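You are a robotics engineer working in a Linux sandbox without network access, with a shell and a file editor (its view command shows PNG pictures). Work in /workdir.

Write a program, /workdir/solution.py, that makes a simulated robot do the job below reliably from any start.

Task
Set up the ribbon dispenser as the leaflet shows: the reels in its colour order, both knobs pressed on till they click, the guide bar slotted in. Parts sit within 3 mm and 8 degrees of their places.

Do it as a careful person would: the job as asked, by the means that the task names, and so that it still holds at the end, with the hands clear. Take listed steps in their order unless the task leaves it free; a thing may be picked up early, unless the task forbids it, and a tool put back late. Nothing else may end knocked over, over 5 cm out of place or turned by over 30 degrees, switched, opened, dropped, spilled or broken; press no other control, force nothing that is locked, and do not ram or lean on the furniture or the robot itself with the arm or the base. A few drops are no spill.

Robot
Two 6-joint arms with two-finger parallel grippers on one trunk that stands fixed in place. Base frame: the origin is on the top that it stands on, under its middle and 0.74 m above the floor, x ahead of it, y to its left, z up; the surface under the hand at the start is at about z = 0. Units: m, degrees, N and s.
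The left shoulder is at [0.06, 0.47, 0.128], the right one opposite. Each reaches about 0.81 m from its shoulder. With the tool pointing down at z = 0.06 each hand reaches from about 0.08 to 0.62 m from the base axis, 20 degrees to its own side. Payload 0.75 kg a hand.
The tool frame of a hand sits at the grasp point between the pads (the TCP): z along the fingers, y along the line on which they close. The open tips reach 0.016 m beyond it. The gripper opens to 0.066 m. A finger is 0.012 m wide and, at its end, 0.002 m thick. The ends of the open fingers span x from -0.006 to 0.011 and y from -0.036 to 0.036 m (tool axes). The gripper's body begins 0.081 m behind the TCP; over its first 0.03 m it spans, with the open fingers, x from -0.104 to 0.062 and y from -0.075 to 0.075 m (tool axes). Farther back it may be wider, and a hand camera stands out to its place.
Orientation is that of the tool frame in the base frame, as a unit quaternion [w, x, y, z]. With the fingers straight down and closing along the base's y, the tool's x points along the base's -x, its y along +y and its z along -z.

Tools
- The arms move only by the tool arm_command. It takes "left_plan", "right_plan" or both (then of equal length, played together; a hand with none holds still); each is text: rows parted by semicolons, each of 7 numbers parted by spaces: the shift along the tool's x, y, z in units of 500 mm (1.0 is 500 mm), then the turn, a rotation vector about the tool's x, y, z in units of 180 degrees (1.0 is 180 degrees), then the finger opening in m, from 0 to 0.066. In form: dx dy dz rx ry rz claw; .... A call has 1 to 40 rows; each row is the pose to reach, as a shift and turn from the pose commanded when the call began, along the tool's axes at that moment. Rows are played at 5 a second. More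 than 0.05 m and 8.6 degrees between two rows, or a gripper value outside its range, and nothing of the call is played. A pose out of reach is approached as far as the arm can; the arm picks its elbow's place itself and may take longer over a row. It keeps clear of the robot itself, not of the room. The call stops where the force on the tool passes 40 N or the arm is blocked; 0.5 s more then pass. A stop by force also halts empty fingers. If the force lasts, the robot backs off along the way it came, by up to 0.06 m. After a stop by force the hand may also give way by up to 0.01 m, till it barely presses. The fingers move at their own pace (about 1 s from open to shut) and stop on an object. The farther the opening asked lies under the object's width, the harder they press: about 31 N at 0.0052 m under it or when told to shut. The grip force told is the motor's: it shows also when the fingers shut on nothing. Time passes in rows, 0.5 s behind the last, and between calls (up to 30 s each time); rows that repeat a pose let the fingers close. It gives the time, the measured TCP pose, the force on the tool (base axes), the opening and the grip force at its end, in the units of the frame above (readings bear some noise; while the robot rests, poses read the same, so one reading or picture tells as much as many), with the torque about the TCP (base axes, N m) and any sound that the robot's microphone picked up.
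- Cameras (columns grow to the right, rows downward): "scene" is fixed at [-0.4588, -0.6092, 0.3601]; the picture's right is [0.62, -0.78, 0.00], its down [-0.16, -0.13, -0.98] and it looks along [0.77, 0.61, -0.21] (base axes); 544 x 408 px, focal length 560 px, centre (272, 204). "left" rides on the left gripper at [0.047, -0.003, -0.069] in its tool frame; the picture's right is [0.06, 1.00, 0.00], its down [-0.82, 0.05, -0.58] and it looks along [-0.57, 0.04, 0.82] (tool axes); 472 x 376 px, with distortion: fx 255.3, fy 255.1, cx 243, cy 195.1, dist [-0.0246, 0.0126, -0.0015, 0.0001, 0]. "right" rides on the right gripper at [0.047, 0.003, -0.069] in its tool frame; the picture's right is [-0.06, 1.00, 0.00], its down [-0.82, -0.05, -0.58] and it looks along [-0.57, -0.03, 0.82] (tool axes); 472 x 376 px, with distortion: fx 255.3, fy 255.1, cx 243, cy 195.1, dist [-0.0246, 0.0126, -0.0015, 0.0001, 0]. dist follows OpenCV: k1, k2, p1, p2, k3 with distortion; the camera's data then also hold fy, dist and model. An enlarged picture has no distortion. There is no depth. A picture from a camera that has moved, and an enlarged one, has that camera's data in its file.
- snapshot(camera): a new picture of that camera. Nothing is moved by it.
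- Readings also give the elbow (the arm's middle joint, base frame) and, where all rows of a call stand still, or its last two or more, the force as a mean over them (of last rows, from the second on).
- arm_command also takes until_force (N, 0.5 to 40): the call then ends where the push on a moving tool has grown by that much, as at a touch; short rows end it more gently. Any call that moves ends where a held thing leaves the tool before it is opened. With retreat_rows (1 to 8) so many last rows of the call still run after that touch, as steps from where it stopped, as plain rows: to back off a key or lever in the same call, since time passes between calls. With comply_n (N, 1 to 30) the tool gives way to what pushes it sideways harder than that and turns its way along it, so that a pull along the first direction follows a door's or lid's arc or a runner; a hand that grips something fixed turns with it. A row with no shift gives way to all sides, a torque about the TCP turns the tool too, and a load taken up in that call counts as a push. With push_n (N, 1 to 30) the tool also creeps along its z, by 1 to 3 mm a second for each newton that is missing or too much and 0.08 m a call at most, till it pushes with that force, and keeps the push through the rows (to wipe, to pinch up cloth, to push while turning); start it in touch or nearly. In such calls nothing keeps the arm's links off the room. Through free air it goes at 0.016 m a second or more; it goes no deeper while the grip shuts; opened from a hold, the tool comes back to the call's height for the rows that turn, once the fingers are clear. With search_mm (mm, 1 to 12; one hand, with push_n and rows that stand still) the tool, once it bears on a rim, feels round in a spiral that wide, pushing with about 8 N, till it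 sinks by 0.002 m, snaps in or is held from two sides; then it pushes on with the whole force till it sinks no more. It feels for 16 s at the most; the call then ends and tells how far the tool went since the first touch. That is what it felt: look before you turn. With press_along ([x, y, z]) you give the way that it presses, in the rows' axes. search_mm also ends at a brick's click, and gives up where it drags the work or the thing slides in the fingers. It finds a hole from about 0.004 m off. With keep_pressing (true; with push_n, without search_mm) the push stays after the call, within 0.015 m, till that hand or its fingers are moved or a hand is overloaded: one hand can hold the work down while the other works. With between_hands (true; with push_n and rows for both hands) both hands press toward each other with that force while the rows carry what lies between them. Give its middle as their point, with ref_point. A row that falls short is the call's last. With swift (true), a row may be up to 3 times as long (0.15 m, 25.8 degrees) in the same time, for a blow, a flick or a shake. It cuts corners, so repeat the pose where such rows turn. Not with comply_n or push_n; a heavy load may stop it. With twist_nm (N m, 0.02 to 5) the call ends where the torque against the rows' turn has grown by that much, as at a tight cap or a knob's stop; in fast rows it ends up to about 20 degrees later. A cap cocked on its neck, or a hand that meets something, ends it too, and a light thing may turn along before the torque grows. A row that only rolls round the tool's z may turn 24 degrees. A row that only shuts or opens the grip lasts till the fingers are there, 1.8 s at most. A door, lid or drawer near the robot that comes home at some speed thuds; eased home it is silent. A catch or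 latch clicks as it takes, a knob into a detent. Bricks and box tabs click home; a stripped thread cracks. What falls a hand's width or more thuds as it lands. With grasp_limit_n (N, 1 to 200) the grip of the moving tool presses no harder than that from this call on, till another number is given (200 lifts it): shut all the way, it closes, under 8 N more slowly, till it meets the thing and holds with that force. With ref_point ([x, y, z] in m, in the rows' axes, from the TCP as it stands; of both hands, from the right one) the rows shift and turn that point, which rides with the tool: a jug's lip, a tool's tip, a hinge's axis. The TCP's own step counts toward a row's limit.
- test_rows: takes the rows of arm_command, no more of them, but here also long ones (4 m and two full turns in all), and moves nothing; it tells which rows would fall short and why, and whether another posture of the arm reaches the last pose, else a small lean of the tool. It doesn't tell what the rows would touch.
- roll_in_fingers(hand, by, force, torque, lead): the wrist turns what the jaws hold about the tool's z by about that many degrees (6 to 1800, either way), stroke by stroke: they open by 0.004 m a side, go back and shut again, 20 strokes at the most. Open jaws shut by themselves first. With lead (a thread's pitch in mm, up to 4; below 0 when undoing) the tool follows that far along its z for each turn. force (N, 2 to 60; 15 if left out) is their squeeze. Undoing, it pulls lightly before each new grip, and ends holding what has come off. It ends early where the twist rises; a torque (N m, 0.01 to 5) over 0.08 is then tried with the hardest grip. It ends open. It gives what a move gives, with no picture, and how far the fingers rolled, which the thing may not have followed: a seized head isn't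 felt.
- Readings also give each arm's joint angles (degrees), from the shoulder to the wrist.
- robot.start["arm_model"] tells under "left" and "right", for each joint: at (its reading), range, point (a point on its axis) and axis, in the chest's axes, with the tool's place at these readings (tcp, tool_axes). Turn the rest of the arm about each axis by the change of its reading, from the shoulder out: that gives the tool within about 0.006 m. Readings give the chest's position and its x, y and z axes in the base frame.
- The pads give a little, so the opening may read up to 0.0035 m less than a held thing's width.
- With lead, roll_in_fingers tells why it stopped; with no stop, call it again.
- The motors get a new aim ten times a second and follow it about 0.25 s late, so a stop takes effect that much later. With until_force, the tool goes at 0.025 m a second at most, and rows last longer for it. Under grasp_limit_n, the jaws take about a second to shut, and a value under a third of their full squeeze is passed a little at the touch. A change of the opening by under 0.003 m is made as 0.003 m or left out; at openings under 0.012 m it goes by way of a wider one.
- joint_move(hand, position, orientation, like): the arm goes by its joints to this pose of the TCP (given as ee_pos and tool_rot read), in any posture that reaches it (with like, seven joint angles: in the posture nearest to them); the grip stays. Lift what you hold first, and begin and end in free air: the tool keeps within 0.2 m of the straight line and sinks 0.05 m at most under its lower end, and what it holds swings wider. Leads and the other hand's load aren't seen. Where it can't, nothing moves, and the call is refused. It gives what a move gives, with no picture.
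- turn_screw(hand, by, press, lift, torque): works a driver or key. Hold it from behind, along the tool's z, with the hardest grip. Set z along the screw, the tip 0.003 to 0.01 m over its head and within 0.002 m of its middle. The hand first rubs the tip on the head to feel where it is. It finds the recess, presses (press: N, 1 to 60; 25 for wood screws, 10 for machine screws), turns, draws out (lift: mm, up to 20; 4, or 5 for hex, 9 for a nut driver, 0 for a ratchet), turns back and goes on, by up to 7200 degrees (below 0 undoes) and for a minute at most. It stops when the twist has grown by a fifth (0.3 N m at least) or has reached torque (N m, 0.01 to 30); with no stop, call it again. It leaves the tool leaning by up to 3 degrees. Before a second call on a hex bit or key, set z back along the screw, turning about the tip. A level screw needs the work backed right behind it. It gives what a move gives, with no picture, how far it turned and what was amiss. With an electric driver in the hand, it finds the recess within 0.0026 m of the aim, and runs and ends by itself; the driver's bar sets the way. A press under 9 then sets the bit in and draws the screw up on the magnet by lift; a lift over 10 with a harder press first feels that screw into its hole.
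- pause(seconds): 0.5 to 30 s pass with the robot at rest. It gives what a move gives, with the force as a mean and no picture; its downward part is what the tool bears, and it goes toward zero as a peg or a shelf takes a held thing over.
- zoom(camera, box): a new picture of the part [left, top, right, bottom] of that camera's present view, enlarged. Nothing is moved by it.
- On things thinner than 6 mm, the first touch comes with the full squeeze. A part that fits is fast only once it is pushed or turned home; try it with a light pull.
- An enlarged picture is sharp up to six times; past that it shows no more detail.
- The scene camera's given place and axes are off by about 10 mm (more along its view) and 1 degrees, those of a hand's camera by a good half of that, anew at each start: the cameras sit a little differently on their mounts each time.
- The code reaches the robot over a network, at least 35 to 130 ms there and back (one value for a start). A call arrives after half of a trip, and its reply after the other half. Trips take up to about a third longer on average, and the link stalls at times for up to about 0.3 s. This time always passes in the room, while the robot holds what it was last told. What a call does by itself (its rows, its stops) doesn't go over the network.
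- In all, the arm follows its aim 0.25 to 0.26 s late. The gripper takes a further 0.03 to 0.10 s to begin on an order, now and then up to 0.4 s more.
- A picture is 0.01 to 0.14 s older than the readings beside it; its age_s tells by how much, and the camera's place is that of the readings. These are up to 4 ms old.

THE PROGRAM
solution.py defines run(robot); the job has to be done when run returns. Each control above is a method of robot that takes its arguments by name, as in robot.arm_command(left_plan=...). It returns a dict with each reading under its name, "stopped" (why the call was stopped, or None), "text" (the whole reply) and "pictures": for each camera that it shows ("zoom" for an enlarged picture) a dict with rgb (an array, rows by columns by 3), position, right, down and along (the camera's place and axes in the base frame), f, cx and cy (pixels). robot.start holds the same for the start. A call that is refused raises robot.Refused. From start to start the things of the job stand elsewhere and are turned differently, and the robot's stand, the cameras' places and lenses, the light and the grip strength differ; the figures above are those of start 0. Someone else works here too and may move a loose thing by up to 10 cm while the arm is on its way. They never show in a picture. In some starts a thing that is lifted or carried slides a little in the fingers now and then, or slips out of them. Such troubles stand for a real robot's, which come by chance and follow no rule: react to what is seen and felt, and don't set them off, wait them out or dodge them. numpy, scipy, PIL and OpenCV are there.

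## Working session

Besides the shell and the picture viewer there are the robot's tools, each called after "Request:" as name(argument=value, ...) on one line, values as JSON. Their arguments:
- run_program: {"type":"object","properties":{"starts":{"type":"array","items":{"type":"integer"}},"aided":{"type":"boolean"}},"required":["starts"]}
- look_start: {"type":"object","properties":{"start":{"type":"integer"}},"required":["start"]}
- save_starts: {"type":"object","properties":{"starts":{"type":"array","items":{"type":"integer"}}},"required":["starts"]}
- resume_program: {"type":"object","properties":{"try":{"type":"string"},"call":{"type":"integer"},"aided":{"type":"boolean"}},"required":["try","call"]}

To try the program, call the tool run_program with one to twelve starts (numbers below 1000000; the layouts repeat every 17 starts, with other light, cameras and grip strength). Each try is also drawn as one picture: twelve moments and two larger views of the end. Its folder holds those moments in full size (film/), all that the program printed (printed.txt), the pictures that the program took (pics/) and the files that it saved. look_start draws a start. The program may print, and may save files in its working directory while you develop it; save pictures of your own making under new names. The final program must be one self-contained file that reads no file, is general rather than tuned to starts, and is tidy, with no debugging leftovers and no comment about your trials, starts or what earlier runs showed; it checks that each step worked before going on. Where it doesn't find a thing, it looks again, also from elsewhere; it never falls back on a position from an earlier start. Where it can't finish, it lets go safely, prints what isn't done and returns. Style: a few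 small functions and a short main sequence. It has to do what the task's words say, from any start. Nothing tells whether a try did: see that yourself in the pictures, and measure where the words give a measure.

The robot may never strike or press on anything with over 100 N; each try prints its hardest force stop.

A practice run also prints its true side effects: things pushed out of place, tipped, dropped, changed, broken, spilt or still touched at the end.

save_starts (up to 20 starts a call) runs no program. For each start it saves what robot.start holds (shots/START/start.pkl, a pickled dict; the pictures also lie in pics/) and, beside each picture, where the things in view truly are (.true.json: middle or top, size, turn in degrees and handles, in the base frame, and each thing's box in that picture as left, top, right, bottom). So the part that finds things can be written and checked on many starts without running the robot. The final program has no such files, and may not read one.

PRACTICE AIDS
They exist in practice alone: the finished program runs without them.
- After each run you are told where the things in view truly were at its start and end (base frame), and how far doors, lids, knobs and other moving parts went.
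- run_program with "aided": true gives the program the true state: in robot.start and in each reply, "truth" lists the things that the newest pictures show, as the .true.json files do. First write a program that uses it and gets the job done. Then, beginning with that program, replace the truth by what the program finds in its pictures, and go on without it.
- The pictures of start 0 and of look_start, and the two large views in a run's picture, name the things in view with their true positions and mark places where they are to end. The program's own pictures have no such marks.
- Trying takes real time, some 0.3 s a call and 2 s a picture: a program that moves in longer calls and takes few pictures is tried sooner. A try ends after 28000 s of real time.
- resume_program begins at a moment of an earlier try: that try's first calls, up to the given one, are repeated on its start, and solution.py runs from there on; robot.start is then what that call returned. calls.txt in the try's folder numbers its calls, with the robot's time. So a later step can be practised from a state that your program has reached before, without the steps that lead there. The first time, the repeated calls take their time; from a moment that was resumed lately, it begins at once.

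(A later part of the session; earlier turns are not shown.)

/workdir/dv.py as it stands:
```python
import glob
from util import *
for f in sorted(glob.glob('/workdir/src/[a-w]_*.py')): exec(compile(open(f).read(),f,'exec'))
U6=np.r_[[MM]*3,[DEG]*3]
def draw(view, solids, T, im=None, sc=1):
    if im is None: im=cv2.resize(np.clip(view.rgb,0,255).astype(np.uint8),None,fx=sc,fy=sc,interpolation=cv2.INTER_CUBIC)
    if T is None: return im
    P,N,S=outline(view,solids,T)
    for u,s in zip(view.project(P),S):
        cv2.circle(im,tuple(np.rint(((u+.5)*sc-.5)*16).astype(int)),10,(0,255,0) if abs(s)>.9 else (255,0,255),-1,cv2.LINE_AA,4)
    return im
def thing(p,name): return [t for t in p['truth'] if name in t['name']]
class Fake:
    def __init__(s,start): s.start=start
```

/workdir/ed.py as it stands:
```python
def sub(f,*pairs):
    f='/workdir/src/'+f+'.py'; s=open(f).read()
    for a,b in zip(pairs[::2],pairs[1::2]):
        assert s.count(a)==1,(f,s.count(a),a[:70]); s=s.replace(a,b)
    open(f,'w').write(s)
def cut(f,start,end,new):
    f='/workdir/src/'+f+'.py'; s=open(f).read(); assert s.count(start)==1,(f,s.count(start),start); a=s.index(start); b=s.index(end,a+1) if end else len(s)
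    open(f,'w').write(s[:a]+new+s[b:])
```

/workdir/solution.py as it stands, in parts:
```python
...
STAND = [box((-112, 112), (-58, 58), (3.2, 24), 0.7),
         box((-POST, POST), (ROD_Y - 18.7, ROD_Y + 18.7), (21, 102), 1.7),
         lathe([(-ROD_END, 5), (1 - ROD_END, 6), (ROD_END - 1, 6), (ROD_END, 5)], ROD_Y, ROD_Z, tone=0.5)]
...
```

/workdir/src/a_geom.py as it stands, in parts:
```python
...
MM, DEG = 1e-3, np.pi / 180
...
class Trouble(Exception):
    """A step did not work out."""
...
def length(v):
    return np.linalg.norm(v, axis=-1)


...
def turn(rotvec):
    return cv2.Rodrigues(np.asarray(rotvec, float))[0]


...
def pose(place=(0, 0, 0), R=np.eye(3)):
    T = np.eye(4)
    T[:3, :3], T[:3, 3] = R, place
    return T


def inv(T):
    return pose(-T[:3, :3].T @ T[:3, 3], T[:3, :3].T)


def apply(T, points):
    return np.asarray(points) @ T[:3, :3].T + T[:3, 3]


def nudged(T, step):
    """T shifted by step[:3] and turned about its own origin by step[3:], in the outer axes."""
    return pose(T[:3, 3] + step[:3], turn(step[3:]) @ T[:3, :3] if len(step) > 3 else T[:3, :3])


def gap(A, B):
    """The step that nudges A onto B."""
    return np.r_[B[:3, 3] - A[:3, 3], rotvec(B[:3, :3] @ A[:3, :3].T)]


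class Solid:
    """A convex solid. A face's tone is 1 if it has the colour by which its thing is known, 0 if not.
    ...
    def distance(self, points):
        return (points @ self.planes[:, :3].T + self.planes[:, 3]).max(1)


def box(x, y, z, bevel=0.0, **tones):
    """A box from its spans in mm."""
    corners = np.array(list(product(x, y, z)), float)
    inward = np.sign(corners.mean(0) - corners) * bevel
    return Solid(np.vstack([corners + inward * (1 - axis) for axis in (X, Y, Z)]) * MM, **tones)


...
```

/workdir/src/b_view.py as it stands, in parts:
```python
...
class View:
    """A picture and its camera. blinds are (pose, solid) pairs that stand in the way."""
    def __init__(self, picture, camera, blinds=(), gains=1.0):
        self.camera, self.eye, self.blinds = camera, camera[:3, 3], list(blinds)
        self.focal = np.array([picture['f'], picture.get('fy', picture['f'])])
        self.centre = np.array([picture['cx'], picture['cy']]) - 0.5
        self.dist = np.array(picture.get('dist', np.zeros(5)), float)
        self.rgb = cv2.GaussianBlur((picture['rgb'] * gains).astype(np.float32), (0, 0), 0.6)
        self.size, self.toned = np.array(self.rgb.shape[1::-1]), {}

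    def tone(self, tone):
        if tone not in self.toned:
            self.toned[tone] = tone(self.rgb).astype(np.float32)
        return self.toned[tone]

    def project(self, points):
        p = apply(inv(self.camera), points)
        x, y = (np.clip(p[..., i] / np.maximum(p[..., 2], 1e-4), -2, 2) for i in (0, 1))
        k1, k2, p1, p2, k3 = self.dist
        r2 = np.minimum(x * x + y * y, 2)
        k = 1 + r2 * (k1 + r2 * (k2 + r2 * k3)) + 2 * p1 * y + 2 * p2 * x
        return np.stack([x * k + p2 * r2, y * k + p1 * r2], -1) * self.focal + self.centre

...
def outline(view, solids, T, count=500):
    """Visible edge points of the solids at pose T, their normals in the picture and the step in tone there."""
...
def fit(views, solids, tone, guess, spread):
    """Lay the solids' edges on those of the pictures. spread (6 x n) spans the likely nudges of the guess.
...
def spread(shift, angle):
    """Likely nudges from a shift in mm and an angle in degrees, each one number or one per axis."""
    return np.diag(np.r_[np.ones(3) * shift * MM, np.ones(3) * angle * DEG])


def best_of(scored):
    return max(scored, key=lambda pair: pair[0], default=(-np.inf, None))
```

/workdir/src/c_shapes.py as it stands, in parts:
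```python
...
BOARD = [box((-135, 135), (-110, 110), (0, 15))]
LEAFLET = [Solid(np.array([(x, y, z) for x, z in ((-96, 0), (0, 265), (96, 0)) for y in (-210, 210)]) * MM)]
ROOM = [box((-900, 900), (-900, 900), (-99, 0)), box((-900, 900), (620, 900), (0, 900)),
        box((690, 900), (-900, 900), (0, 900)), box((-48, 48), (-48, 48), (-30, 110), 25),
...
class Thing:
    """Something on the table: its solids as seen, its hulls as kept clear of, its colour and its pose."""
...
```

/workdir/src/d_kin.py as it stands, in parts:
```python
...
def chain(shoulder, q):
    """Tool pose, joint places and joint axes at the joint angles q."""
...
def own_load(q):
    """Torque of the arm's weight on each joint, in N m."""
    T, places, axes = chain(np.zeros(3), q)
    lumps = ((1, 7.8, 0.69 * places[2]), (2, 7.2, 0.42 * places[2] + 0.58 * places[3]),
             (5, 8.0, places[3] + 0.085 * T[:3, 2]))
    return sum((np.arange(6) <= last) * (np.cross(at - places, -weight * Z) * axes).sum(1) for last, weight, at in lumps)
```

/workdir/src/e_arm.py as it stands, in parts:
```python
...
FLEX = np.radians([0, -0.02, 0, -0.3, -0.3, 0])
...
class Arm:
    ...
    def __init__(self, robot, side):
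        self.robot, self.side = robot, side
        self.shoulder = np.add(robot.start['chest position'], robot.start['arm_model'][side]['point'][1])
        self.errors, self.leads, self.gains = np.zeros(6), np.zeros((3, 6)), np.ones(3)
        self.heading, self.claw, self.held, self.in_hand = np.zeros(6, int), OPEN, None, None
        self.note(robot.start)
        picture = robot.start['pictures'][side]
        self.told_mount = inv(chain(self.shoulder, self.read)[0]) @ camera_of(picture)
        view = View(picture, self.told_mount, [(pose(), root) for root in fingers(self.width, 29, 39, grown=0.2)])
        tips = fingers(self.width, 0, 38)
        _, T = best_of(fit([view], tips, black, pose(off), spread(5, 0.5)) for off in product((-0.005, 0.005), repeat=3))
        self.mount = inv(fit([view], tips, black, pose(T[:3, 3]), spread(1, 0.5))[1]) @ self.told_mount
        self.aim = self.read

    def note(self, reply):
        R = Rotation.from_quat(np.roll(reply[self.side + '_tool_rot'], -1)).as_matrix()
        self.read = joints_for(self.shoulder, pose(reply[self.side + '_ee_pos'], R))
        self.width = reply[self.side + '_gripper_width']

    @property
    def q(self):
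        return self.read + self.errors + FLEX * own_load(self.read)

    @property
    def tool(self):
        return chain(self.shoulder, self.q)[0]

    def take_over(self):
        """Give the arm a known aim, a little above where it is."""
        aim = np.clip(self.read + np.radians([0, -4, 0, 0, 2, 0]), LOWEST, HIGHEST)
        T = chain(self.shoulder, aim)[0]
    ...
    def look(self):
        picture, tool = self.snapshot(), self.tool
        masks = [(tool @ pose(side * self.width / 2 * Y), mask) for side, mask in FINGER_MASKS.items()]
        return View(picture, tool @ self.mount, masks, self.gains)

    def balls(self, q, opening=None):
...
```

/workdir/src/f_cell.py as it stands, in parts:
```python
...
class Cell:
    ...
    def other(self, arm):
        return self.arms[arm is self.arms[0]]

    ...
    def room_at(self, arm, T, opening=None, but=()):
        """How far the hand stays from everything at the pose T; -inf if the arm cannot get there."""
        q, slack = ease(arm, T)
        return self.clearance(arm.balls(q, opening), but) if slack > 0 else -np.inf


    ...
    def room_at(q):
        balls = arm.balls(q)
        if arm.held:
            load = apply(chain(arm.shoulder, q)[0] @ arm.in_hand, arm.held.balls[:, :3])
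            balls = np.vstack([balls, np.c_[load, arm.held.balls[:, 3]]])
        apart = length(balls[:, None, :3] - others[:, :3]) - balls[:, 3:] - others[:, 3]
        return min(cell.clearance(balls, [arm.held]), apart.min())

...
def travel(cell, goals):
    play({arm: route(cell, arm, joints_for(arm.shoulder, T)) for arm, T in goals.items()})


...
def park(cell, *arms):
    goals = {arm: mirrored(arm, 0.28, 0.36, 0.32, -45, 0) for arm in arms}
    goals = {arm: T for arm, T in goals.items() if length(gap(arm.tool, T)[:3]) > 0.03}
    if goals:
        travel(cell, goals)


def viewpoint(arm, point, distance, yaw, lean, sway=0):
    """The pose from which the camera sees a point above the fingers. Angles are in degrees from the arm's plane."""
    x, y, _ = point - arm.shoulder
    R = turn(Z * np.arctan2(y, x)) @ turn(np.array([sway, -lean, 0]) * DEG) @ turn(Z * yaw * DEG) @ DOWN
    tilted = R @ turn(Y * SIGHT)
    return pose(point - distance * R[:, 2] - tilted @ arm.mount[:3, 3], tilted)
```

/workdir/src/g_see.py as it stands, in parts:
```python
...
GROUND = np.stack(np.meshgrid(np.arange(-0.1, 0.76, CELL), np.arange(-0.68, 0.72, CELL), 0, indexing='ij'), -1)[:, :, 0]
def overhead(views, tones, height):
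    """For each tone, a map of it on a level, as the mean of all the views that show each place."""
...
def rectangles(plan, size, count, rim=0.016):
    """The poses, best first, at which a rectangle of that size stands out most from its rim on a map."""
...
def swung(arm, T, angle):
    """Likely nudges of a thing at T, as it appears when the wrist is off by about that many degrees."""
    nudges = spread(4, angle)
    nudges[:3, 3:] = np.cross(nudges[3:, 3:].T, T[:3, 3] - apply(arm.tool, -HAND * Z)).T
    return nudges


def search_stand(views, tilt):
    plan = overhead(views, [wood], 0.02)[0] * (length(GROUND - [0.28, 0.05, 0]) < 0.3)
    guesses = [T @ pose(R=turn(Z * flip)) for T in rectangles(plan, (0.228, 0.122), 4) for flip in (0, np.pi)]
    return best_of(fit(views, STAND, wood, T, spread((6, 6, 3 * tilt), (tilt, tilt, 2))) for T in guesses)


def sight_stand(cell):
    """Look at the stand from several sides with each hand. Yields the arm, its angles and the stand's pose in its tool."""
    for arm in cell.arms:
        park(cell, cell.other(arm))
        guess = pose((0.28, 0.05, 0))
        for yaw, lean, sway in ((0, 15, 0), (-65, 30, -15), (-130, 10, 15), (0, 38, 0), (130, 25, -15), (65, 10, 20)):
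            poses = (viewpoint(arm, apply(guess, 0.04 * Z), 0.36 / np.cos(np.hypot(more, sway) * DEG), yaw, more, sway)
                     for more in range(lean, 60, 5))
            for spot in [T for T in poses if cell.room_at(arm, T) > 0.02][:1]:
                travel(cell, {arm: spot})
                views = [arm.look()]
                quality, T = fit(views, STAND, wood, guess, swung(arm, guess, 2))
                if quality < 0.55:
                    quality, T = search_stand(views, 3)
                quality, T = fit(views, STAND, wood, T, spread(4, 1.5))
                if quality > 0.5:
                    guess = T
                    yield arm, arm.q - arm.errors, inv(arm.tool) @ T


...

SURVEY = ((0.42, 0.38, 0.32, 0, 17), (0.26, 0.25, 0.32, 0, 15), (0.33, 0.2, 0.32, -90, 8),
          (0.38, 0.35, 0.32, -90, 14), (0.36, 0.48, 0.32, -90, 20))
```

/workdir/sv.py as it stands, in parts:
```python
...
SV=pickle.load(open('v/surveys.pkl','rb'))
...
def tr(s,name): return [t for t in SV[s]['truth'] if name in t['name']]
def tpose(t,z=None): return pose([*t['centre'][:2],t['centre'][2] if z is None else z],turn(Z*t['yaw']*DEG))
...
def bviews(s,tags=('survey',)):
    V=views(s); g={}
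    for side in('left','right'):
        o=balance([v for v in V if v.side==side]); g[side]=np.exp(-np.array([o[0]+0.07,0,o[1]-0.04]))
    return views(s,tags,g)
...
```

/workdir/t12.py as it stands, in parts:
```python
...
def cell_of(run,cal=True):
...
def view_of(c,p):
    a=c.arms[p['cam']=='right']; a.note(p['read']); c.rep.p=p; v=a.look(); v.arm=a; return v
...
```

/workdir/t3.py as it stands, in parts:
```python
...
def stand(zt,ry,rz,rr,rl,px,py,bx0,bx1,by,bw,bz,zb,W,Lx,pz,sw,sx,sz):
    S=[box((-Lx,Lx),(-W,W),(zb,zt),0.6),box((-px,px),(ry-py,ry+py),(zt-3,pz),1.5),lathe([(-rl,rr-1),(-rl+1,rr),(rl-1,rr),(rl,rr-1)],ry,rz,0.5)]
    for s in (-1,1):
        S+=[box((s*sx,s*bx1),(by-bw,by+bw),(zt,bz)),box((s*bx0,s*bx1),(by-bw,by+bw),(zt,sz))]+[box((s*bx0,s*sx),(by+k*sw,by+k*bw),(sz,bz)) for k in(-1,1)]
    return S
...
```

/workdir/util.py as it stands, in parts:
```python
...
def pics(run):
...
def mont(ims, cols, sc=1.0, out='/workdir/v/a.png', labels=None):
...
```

View /workdir/v/a.png

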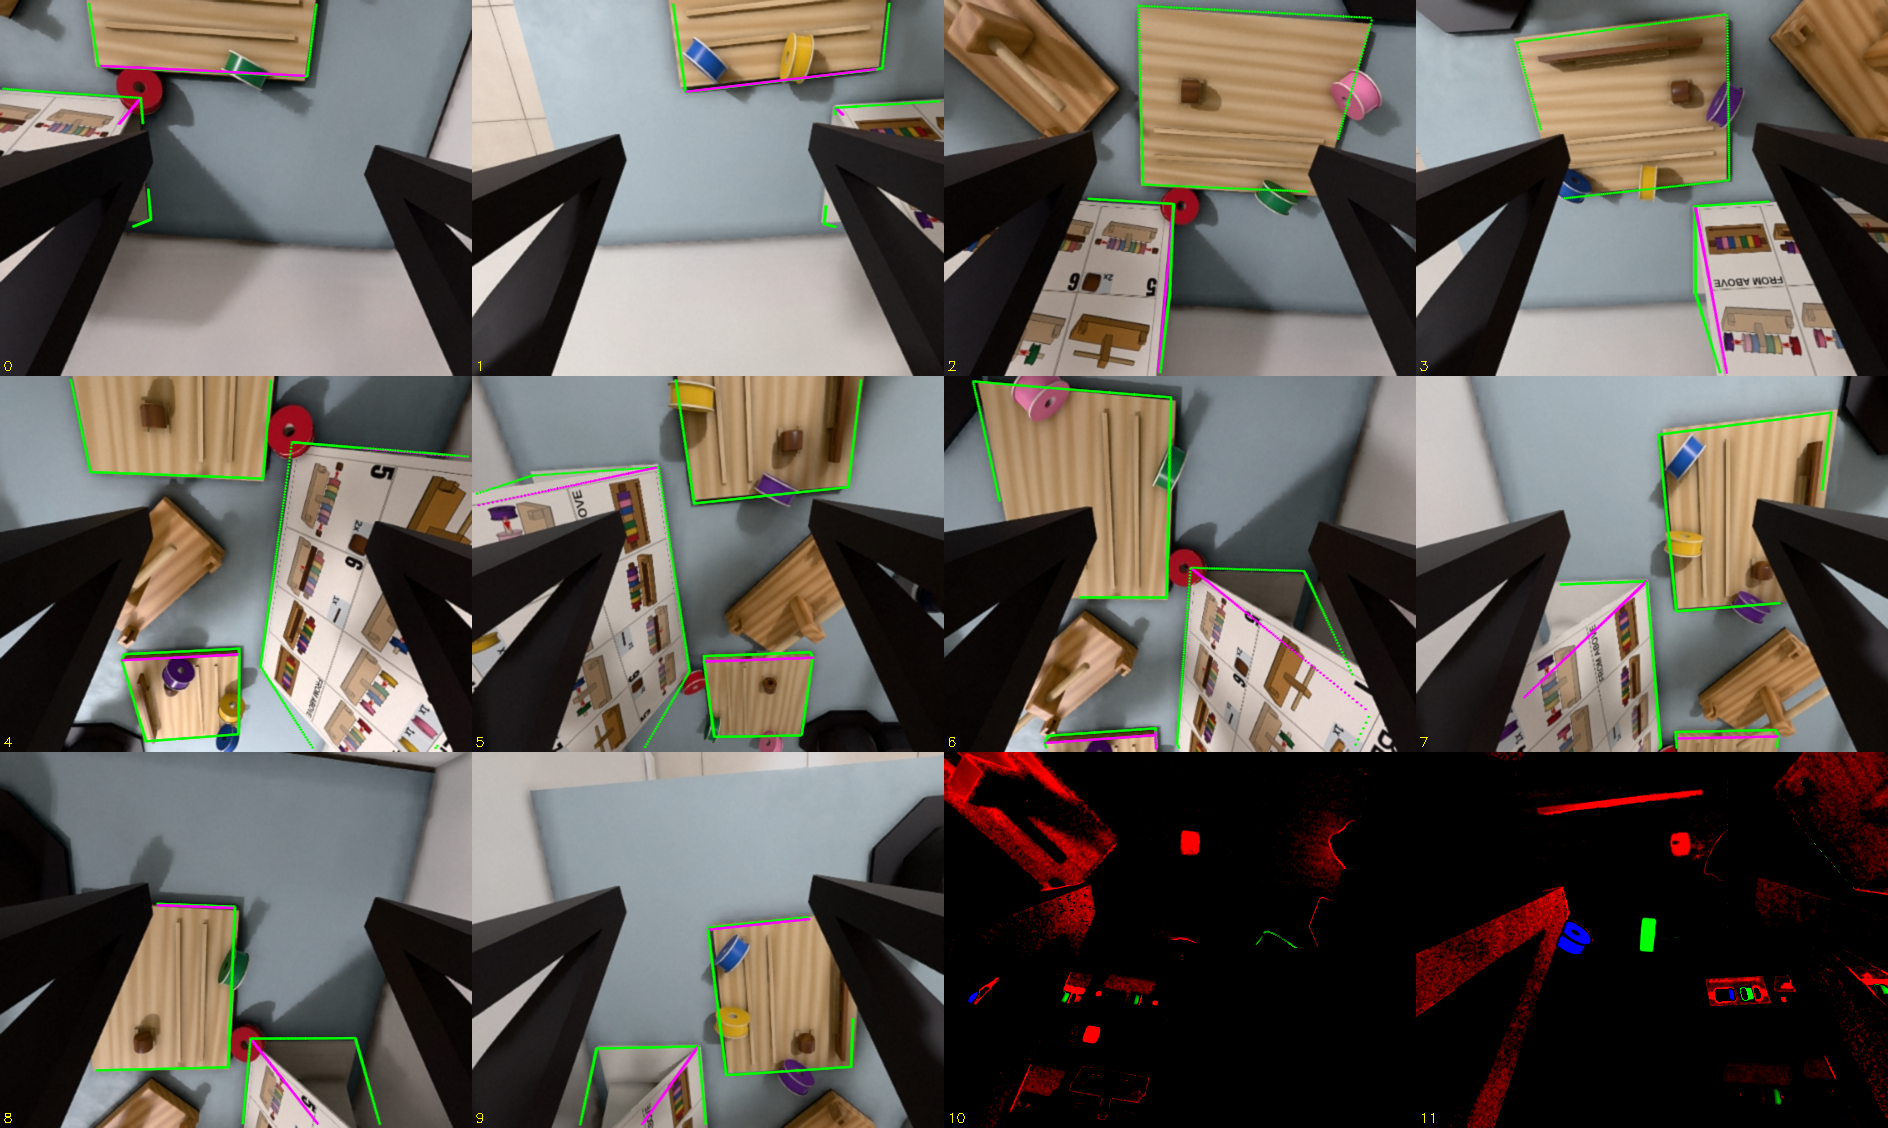

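```bash
cd /workdir && cat > t19.py <<'E'
from sv import *
ims=[]
for s in (12,3,10,15):
    V=bviews(s,('survey','leaflet','cal')); T0=tpose(tr(s,'leaflet')[0],0)@pose(R=turn(Z*np.pi/2))
    for H in (280,290,297,305):
        sheet=[box((0,1),(-210,210),(0,H))]
        q,T=fit(V,sheet,wood,T0@pose((-0.096,0,0),turn(Y*27*DEG)),spread(3,(0.5,3,0.5)))
        print(s,H,round(q,3),(gap(pose(),inv(T0)@T)/U6).round(1))
    sheet=[box((0,1),(-210,210),(0,297))]
    ims+=[draw(v,sheet,T) for v in (V[-1],V[-6],V[-7],V[3])]
mont(ims,4,.9)
E
time python t19.py
```

```text
12 280 0.48 [-94.5  -2.7   6.3   0.   30.   -0.4]
12 290 0.479 [-94.5  -2.7   6.4   0.1  29.9  -0.4]
12 297 0.483 [-94.5  -2.7   6.3   0.   30.   -0.4]
12 305 0.483 [-94.5  -2.7   6.4   0.   30.   -0.4]
3 280 0.579 [-94.6  -3.1   4.8  -0.2  29.6  -0.3]
3 290 0.577 [-94.6  -3.1   4.8  -0.2  29.6  -0.3]
3 297 0.574 [-94.6  -3.1   4.8  -0.2  29.6  -0.3]
3 305 0.572 [-94.6  -3.1   4.8  -0.2  29.6  -0.3]
10 280 0.53 [-90.1  -1.    4.2  -0.1  30.1   0.3]
10 290 0.53 [-90.2  -1.    4.3  -0.1  30.1   0.3]
10 297 0.533 [-90.1  -1.    4.2  -0.   30.1   0.3]
10 305 0.542 [-90.1  -1.    4.2  -0.   30.1   0.3]
15 280 0.606 [-94.2  -5.6   4.9   0.1  29.8  -0.4]
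15 290 0.6 [-94.2  -5.6   4.9   0.1  29.8  -0.4]
15 297 0.62 [-94.3  -4.6   4.9  -0.2  29.8  -0.6]
15 305 0.596 [-94.3  -5.7   4.8   0.1  29.8  -0.3]
real	0m3.627s
user	0m3.473s
sys	0m0.160s
```

View /workdir/v/a.png

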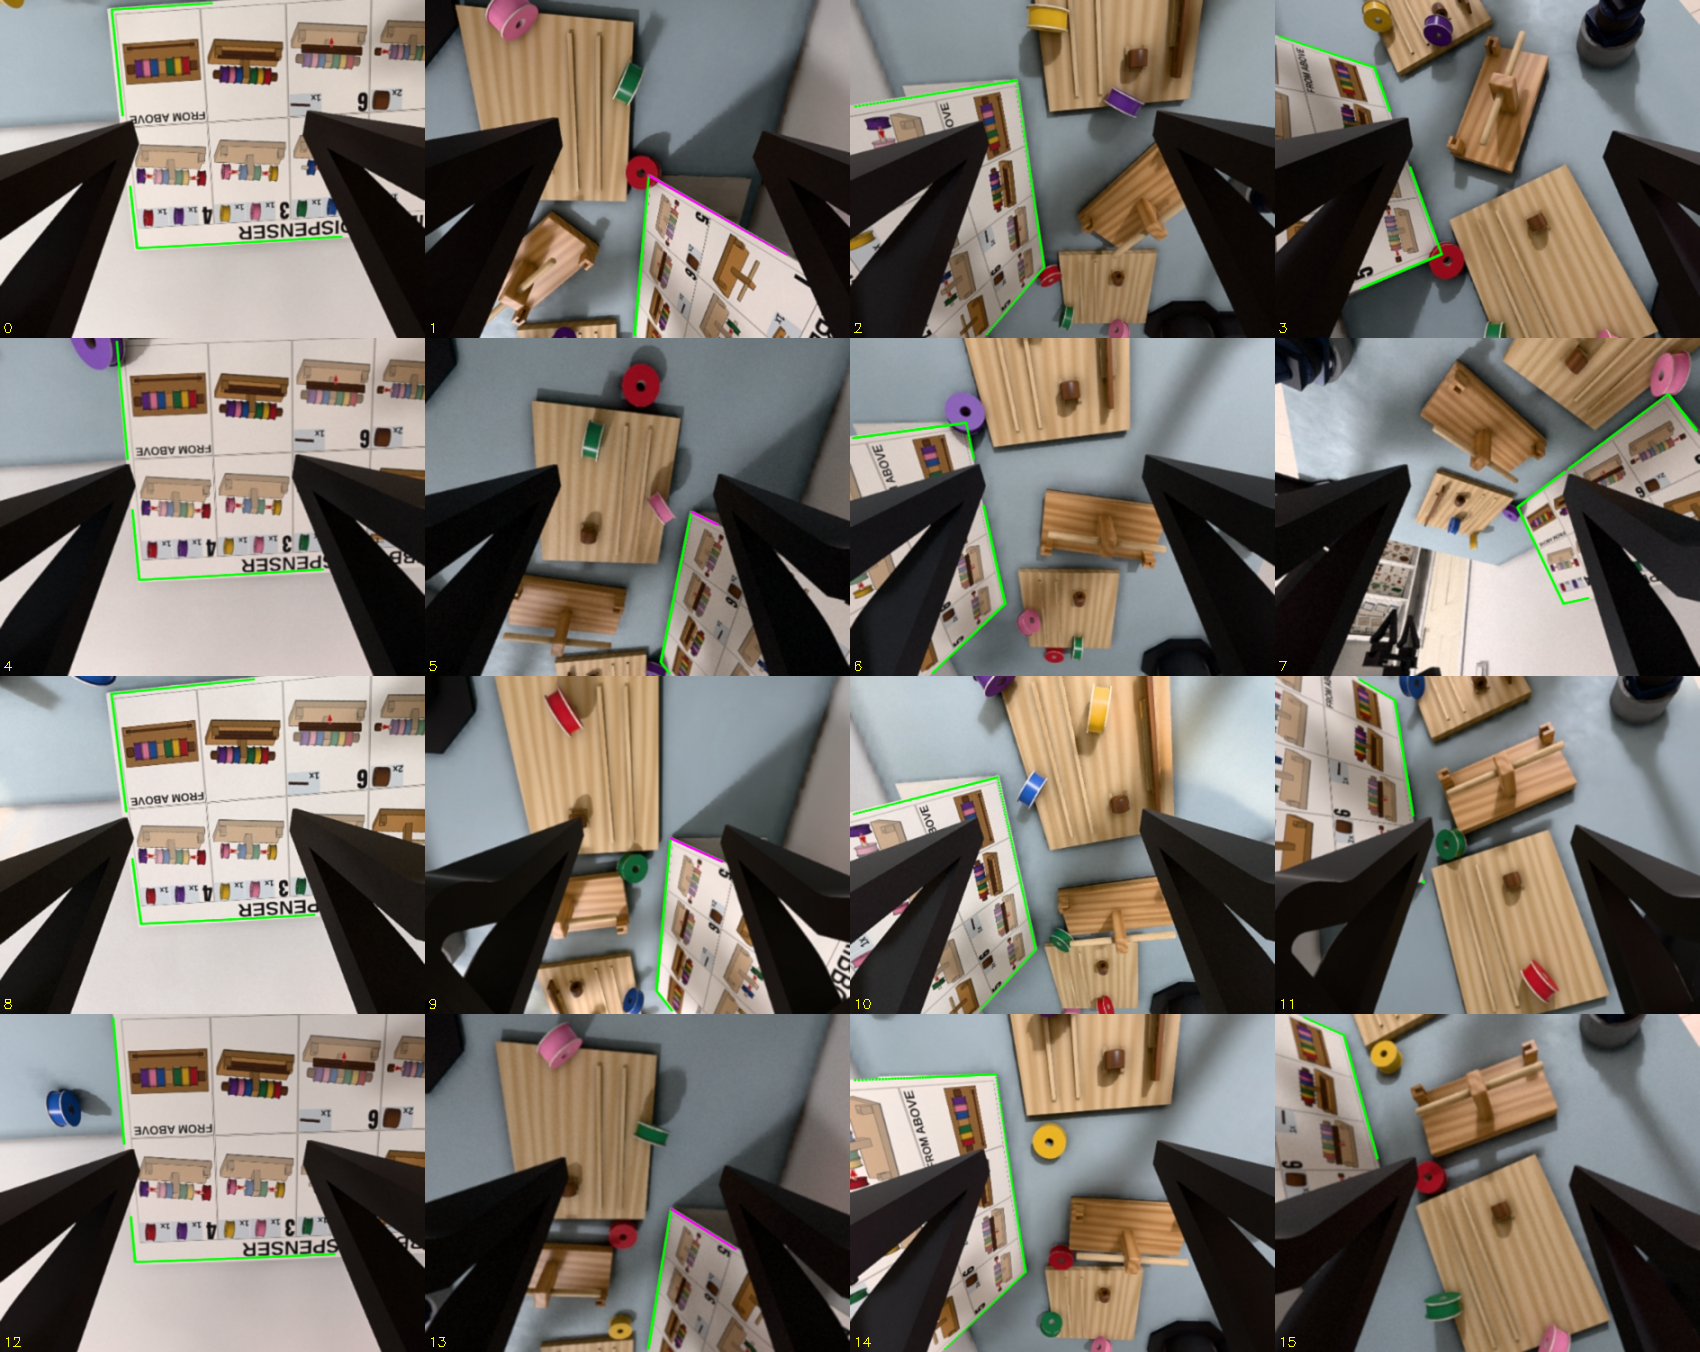

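```bash
cd /workdir && cat > /tmp/e.py <<'E'
from ed import *
sub('c_shapes','''LEAFLET = [Solid(np.array([(x, y, z) for x, z in ((-96, 0), (0, 265), (96, 0)) for y in (-210, 210)]) * MM)]
''','''PAGE = pose(0.005 * Z, turn(Y * 30 * DEG))
LEAFLET = [Solid(apply(PAGE, box((0, 1), (-210, 210), (0, 300)).points))]
LEAFLET_HULL = Solid(np.vstack([LEAFLET[0].points, box((0, 193), (-210, 210), (0, 1)).points]))
''')
E
PYTHONPATH=. python /tmp/e.py
cat > t20.py <<'E'
from sv import *
import time,sys
FLAT=lambda mm,deg: spread((mm,mm,2),(0.3,0.3,deg))
for s in map(int,sys.argv[1:]):
    V=bviews(s); t0=time.time()
    R=sorted([fit(V,LEAFLET,wood,pose((x,y,0)),FLAT(25,2)) for x in (0.42,0.48,0.54) for y in (0,0.09)],key=lambda p:-p[0])
    T0=tpose(tr(s,'leaflet')[0],0)@pose(R=turn(Z*np.pi/2))@pose(-0.095*X)
    print(s,T0[:2,3].round(3),[(round(float(q),2),int(length(gap(T,T0)[:3])*1000)) for q,T in R],round(time.time()-t0,1),end=' ')
    L=R[0][1]
    for v in V: v.blinds.append((L,LEAFLET_HULL))
    plan=overhead(V,[wood],0.015)[0]
    for side in (1,-1):
        m=np.minimum(plan,0.5)*(STAND[0].distance(apply(inv(SV[s]['stand']),GROUND.reshape(-1,3)+0.01*Z))>0).reshape(plan.shape)*((GROUND[...,1]-SV[s]['stand'][1,3])*side>0)
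        q,T=best_of(fit(V,BOARD,wood,T,FLAT(6,2)) for T in rectangles(m,(0.27,0.22),1))
        t=[t for t in tr(s,'board') if t['centre'][1]*side>0][0]
        print('|',round(q,2),((T[:2,3]-t['centre'][:2])*1000).round(0),end='')
    print(' ',round(time.time()-t0,1))
E
(python t20.py 0 1 2 3 4 5 6 7 8 > /tmp/a & python t20.py 9 10 11 12 13 14 15 16 > /tmp/b; wait; cat /tmp/a /tmp/b)
```

```text
0 [0.424 0.063] [(0.47, 6), (0.46, 6), (0.46, 6), (0.16, 39), (0.13, 155), (0.12, 168)] 0.8 | 0.76 [-7.  4.]| 0.67 [0. 3.]  1.4
1 [ 0.434 -0.006] [(0.44, 3), (0.44, 3), (0.3, 76), (0.25, 121), (0.16, 78), (0.12, 162)] 0.8 | 0.79 [-0.  1.]| 0.71 [1. 1.]  1.4
2 [0.48  0.044] [(0.24, 6), (0.24, 6), (0.22, 12), (0.19, 41), (0.18, 11), (0.16, 46)] 0.8 | 0.57 [4. 5.]| 0.56 [8. 4.]  1.4
3 [0.518 0.014] [(0.54, 4), (0.48, 3), (0.33, 115), (0.31, 31), (0.15, 49), (0.08, 168)] 0.8 | 0.74 [ 2. -0.]| 0.73 [-1. -2.]  1.4
4 [0.476 0.033] [(0.49, 2), (0.49, 2), (0.39, 15), (0.39, 15), (0.16, 35), (0.16, 40)] 0.7 | 0.82 [0. 1.]| 0.72 [-0.  1.]  1.3
5 [ 0.485 -0.001] [(0.28, 12), (0.28, 12), (0.2, 27), (0.16, 113), (0.14, 126), (0.12, 147)] 0.8 | 0.47 [-5. -2.]| 0.62 [-8. -4.]  1.4
6 [0.526 0.02 ] [(0.49, 7), (0.49, 7), (0.45, 16), (0.45, 16), (0.09, 98), (0.05, 160)] 0.8 | 0.74 [-5.  4.]| 0.7 [-2.  3.]  1.4
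7 [0.475 0.049] [(0.4, 4), (0.38, 14), (0.38, 14), (0.3, 18), (0.2, 40), (0.2, 38)] 0.8 | 0.62 [5. 1.]| 0.43 [-21. -26.]  1.4
8 [0.43  0.065] [(0.35, 2), (0.29, 12), (0.24, 13), (0.18, 165), (0.18, 47), (0.11, 176)] 0.7 | 0.68 [2. 2.]| 0.71 [2. 1.]  1.3
9 [0.527 0.066] [(0.51, 3), (0.46, 12), (0.34, 22), (0.19, 47), (0.11, 129), (0.06, 107)] 0.8 | 0.7 [ 1. -0.]| 0.51 [-7. -1.]  1.4
10 [0.471 0.036] [(0.42, 4), (0.42, 4), (0.42, 4), (0.38, 2), (0.18, 51), (0.18, 35)] 0.8 | 0.73 [ 5. -1.]| 0.58 [ 2. -4.]  1.4
11 [0.538 0.086] [(0.28, 17), (0.28, 7), (0.19, 84), (0.17, 90), (0.07, 114), (0.05, 143)] 0.8 | 0.76 [7. 0.]| 0.54 [ 5. -2.]  1.4
12 [0.43  0.015] [(0.4, 2), (0.4, 2), (0.29, 32), (0.26, 50), (0.16, 40), (0.14, 75)] 0.8 | 0.64 [ 4. -2.]| 0.62 [-4. -3.]  1.4
13 [ 0.481 -0.018] [(0.53, 8), (0.53, 8), (0.36, 125), (0.36, 124), (0.18, 29), (0.12, 136)] 0.7 | 0.71 [-9.  4.]| 0.77 [-5.  2.]  1.3
14 [0.417 0.125] [(0.35, 10), (0.18, 112), (0.13, 44), (0.11, 187), (0.11, 150), (0.09, 117)] 0.8 | 0.53 [3. 6.]| 0.59 [13.  2.]  1.3
15 [ 0.477 -0.019] [(0.53, 6), (0.45, 7), (0.31, 114), (0.31, 114), (0.31, 110), (0.21, 32)] 0.7 | 0.7 [ 5. -2.]| 0.76 [-2. -4.]  1.3
16 [0.43  0.065] [(0.45, 6), (0.45, 6), (0.28, 19), (0.28, 32), (0.19, 38), (0.14, 69)] 0.7 | 0.78 [9. 1.]| 0.72 [ 5. -1.]  1.3
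```

```bash
cd /workdir && cat > t21.py <<'E'
from sv import *
import time,sys
ims=[]
for s in map(int,sys.argv[1:]):
    V=bviews(s); print(s,'stand',(gap(tpose(tr(s,'stand')[0],0),SV[s]['stand'])/U6).round(1))
    for k,v in enumerate(V):
        t=[t for t in tr(s,'board') if (t['centre'][1]>0)==(v.side=='left')][0]; T0=tpose(t,0)
        n=spread(4,1.5); n[:3,3:]=np.cross(n[3:,3:].T,T0[:3,3]-v.eye).T
        q,T=fit([v],BOARD,wood,T0,n); print('  ',v.side[0],k//2,round(q,2),(gap(T0,T)/U6).round(1))
        if s==14: ims.append(draw(v,BOARD,T0))
mont(ims,4,.9)
E
python t21.py 14 2 5
```

```text
14 stand [12.6  1.8  0.   0.   0.   0.3]
   l 0 0.7 [2.3 7.3 1.9 1.  0.6 0.1]
   r 0 0.45 [12.7  0.9 -3.5  0.2 -1.3  0.3]
   l 1 0.84 [ 5.1  3.9  1.1  0.3 -0.1  0.2]
   r 1 0.92 [13.3  1.8  1.  -0.  -0.5  0.4]
   l 2 0.95 [ 6.6  5.9  3.8  0.8 -0.8  0.3]
   r 2 0.83 [14.   0.   3.   0.  -1.5  0.2]
   l 3 0.85 [3.1 7.2 1.9 0.6 0.1 0.3]
   r 3 0.72 [12.9  0.2  0.8 -0.2 -0.4  0.2]
   l 4 0.72 [-0.2  7.2  1.4  0.5  0.4  0.3]
   r 4 0.72 [12.2  2.5 -1.1  0.2 -0.5  0.2]
2 stand [ 5.2  3.2  0.   0.   0.  -0.5]
   l 0 0.74 [ 8.9  5.8  0.2  0.6 -0.4 -0.4]
   r 0 0.84 [10.4  4.5  1.7  0.5 -0.5 -0.5]
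   l 1 0.89 [ 3.8  3.9  0.8  0.2  0.  -0.4]
   r 1 0.83 [ 7.6  2.3  2.2 -0.1 -0.2 -0.5]
   l 2 0.9 [ 4.4  4.6  0.9  0.3 -0.5 -0.3]
   r 2 0.77 [ 6.8  3.2  1.4 -0.  -0.7 -0.5]
   l 3 0.69 [ 2.9  5.5  0.5  0.1  0.  -0.4]
   r 3 0.89 [ 9.9  3.9  2.2  0.  -0.4 -0.5]
   l 4 0.66 [ 1.2  6.3  1.9  0.2  0.2 -0.3]
   r 4 0.67 [12.7  4.8  2.2  0.  -0.4 -0.5]
5 stand [-2.1 -2.7  0.   0.   0.  -1.2]
   l 0 0.65 [-7.4 -0.9 -0.7  0.   0.5 -0.7]
   r 0 0.75 [-9.2 -4.2  0.1 -0.6  0.3 -0.6]
   l 1 0.83 [-4.6 -1.1  0.   0.   0.3 -0.9]
   r 1 0.87 [-8.3 -5.   0.9 -0.4  0.3 -0.7]
   l 2 0.93 [-1.  -1.7  0.4 -0.   0.3 -0.9]
   r 2 0.79 [-7.3 -4.   2.  -0.9  0.9 -0.5]
   l 3 0.88 [-2.6 -2.8 -0.2 -0.1  0.4 -1. ]
   r 3 0.79 [-7.9 -3.8  1.8 -0.2  0.5 -0.6]
   l 4 0.83 [-4.6  2.  -0.2  0.2  0.5 -0.9]
   r 4 0.58 [-8.2 -4.9  3.9 -0.6  1.1 -0.7]
```

View /workdir/v/a.png

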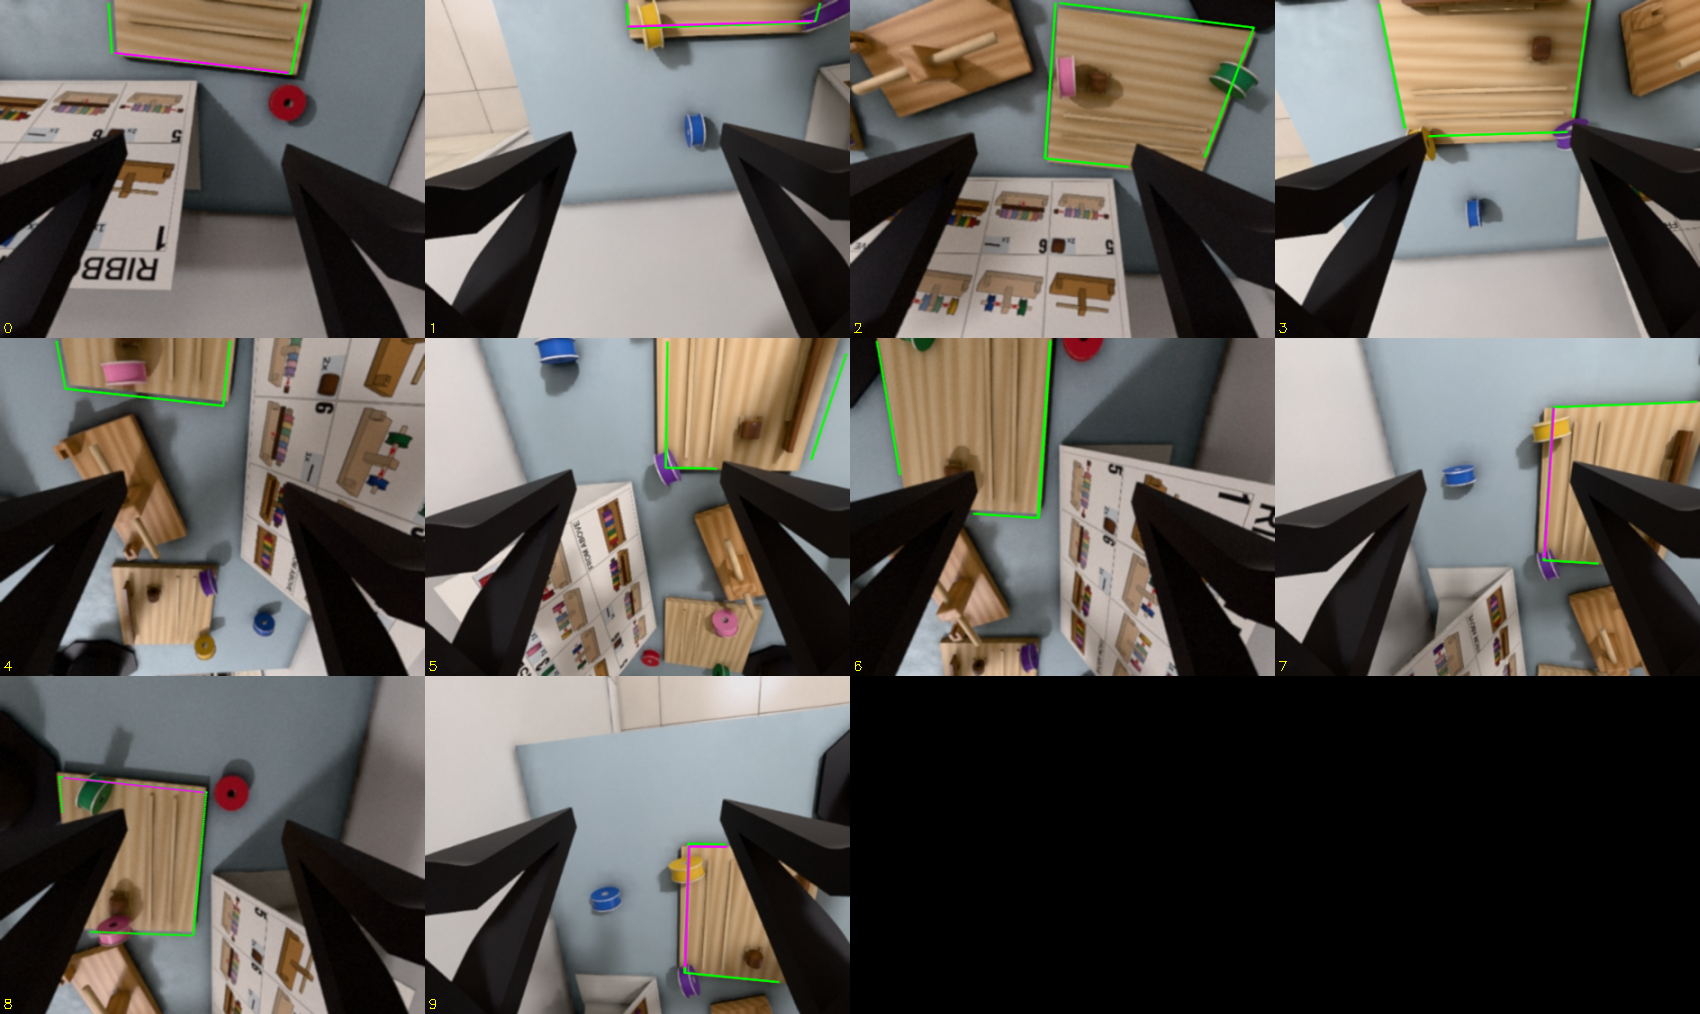

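```bash
cd /workdir && cat > /tmp/e.py <<'E'
from ed import *
sub('b_view','''        self.camera, self.eye, self.blinds = camera, camera[:3, 3], list(blinds)
''','''        self.camera, self.eye, self.blinds, self.arm, self.read = camera, camera[:3, 3], list(blinds), None, None
''','''    def tone(self, tone):''','''    def move(self, camera):
        self.blinds = [(camera @ inv(self.camera) @ T, solid) for T, solid in self.blinds]
        self.camera, self.eye = camera, camera[:3, 3]

    def tone(self, tone):''')
sub('e_arm','''    @property
    def q(self):
        return self.read + self.errors + FLEX * own_load(self.read)
''','''    def true(self, read):
        return read + self.errors + FLEX * own_load(read)

    @property
    def q(self):
        return self.true(self.read)
''','''        return View(picture, tool @ self.mount, masks, self.gains)
''','''        view = View(picture, tool @ self.mount, masks, self.gains)
        view.arm, view.read = self, self.read
        return view
''','''        self.aim = self.read

    def note''','''        self.first_mount, self.aim = self.mount, self.read

    def note''')
cut('g_see','def sight_stand','SURVEY =','''def sighting(view, thing, T):
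    """Where a thing's edge points lie in a picture: the points in its own frame, their pixels and their normals."""
    points, normals, _ = outline(view, thing.solids, T, 50)
    return view, thing, apply(inv(T), points), view.project(points), normals


def sight_stand(cell):
    """Look at the stand from several sides with each hand."""
    sightings = []
    for arm in cell.arms:
        park(cell, cell.other(arm))
        guess, before = pose((0.28, 0.05, 0)), len(sightings)
        for yaw, lean, sway in ((0, 15, 0), (-65, 30, -15), (-130, 10, 15), (0, 38, 0), (130, 25, -15), (65, 10, 20)):
            poses = (viewpoint(arm, apply(guess, 0.04 * Z), 0.36 / np.cos(np.hypot(more, sway) * DEG), yaw, more, sway)
                     for more in range(lean, 60, 5))
            for spot in [T for T in poses if cell.room_at(arm, T) > 0.02][:1]:
                travel(cell, {arm: spot})
                view = arm.look()
                quality, T = fit([view], STAND, wood, guess, swung(view, guess, 2.5))
                if quality < 0.55:
                    quality, T = search_stand([view], 3)
                quality, T = fit([view], STAND, wood, T, spread(4, 1.5))
                if quality > 0.5:
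                    guess = T
                    sightings.append(sighting(view, cell.stand, T))
        if len(sightings) < before + 3:
            raise Trouble(f'the {arm.side} camera did not see the stand often enough')
    cell.stand.pose = guess
    return sightings


def calibrate(cell, sightings):
    """Find the errors of the joints' readings and the cameras' mounts with which all sightings agree."""
    def misses(x):
        for arm, (errors, shift) in zip(cell.arms, x[:24].reshape(2, 2, 6)):
            arm.errors, arm.mount = errors, nudged(pose(), shift) @ arm.first_mount
        for thing, (*place, yaw) in zip(things, x[24:].reshape(-1, 3)):
            thing.pose = pose((*place, 0), turn(Z * yaw))
        found = [x[:24] / likely]
        for view, thing, points, pixels, normals in sightings:
            relocate(view)
            found.append(((view.project(apply(thing.pose, points)) - pixels) * normals).sum(1) / 2)
        return np.concatenate(found)

    things = list({thing: 0 for _, thing, *_ in sightings})
    likely = np.tile(np.r_[[2 * DEG] * 6, np.diag(spread(0.6, 0.4))], 2)
    start = [np.r_[arm.errors, np.zeros(6)] for arm in cell.arms]
    start += [(*thing.pose[:2, 3], np.arctan2(thing.pose[1, 0], thing.pose[0, 0])) for thing in things]
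    result = least_squares(misses, np.concatenate(start), loss='soft_l1', x_scale=0.01, ftol=1e-4)
    print('calibration', len(sightings), result.fun[24:].std().round(2), (result.x[np.r_[:6, 12:18]] / DEG).round(1))  # dev
    if np.mean(np.abs(misses(result.x)) > 2) > 0.1:
        raise Trouble('the sightings do not agree')


def relocate(view):
    view.move(chain(view.arm.shoulder, view.arm.true(view.read))[0] @ view.arm.mount)


def find_boards(cell, views):
    """Add the two boards to the cell. Yields sightings of them."""
    free = STAND[0].distance(apply(inv(cell.stand.pose), GROUND + 0.01 * Z)) > 0
    plan = np.minimum(overhead(views, [wood], 0.015)[0], 0.5) * free
    for arm in cell.arms:
        own = [view for view in views if view.arm is arm]
        guesses = rectangles(plan * ((GROUND - cell.stand.pose[:3, 3]) @ Y * arm.shoulder[1] > 0), (0.27, 0.22), 4)
        quality, T = best_of(fit(own, BOARD, wood, T, spread((10, 10, 2), (0.5, 0.5, 2))) for T in guesses)
        if quality > 0.25:
            cell.things.append(Thing('board', BOARD, wood, T=T))
            for view in views:
                quality, seen = fit([view], BOARD, wood, T, swung(view, T, 1))
                if quality > 0.6:
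                    yield sighting(view, cell.things[-1], seen)


''')
sub('a_geom','self.planes[:, 3]).max(1)','self.planes[:, 3]).max(-1)')
E
PYTHONPATH=. python /tmp/e.py
cat > t22.py <<'E'
from t12 import *
import time,sys,sv
for s in map(int,sys.argv[1:]):
    run=(8 if s in (0,5,6,7,8,9) else 9,s); c=cell_of(run); T0=c.stand.pose; S=[]
    for p in pics(run):
        if p['tag']=='cal':
            v=view_of(c,p); q,T=fit([v],STAND,wood,T0,spread(4,1.5))
            if q>.5: S.append(sighting(v,c.stand,T))
    t0=time.time()
    for a in c.arms: a.errors=np.zeros(6)
    c.stand.pose=nudged(T0,np.array([0.02,0.02,0]))
    calibrate(c,S); e1=gap(sv.tpose(sv.tr(s,'stand')[0],0),c.stand.pose)/U6
    V=[view_of(c,p) for p in pics(run) if p['tag']=='survey']
    S+=find_boards(c,V); calibrate(c,S); e2=gap(sv.tpose(sv.tr(s,'stand')[0],0),c.stand.pose)/U6
    print('  >>',s,e1[[0,1,5]].round(1),e2[[0,1,5]].round(1),[((b.pose[:2,3]-[t for t in sv.tr(s,'board') if t['centre'][1]*b.pose[1,3]>0][0]['centre'][:2])*1000).round(0).tolist() for b in c.things[-2:]],round(time.time()-t0,1))
    pickle.dump(dict(cal={a.side:dict(errors=a.errors,mount=a.mount,first_mount=a.first_mount) for a in c.arms},stand=c.stand.pose,boards=[b.pose for b in c.things[-2:]]),open(f'v/cal{s}.pkl','wb'))
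E
(python t22.py 0 1 2 3 4 5 6 7 8 > /tmp/a & python t22.py 9 10 11 12 13 14 15 16 > /tmp/b; wait; cat /tmp/a /tmp/b | sed 's/calibration \([0-9]* [0-9.]*\).*/\1/' | paste - - -)
```

```text
12 0.12	12 0.11	Traceback (most recent call last):
  File "/workdir/t22.py", line 14, in <module>
    S+=find_boards(c,V); calibrate(c,S); e2=gap(sv.tpose(sv.tr(s,'stand')[0],0),c.stand.pose)/U6
    ^^^^^^^^^^^^^^^^^^^
  File "/workdir/src/g_see.py", line 120, in find_boards
    quality, seen = fit([view], BOARD, wood, T, swung(view, T, 1))
                                                ~~~~~^^^^^^^^^^^^
  File "/workdir/src/g_see.py", line 41, in swung
    nudges[:3, 3:] = np.cross(nudges[3:, 3:].T, T[:3, 3] - apply(arm.tool, -HAND * Z)).T
                                                                 ^^^^^^^^
AttributeError: 'View' object has no attribute 'tool'
Traceback (most recent call last):
  File "/workdir/t22.py", line 14, in <module>
    S+=find_boards(c,V); calibrate(c,S); e2=gap(sv.tpose(sv.tr(s,'stand')[0],0),c.stand.pose)/U6
    ^^^^^^^^^^^^^^^^^^^
  File "/workdir/src/g_see.py", line 120, in find_boards
    quality, seen = fit([view], BOARD, wood, T, swung(view, T, 1))
                                                ~~~~~^^^^^^^^^^^^
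  File "/workdir/src/g_see.py", line 41, in swung
    nudges[:3, 3:] = np.cross(nudges[3:, 3:].T, T[:3, 3] - apply(arm.tool, -HAND * Z)).T
                                                                 ^^^^^^^^
AttributeError: 'View' object has no attribute 'tool'
```

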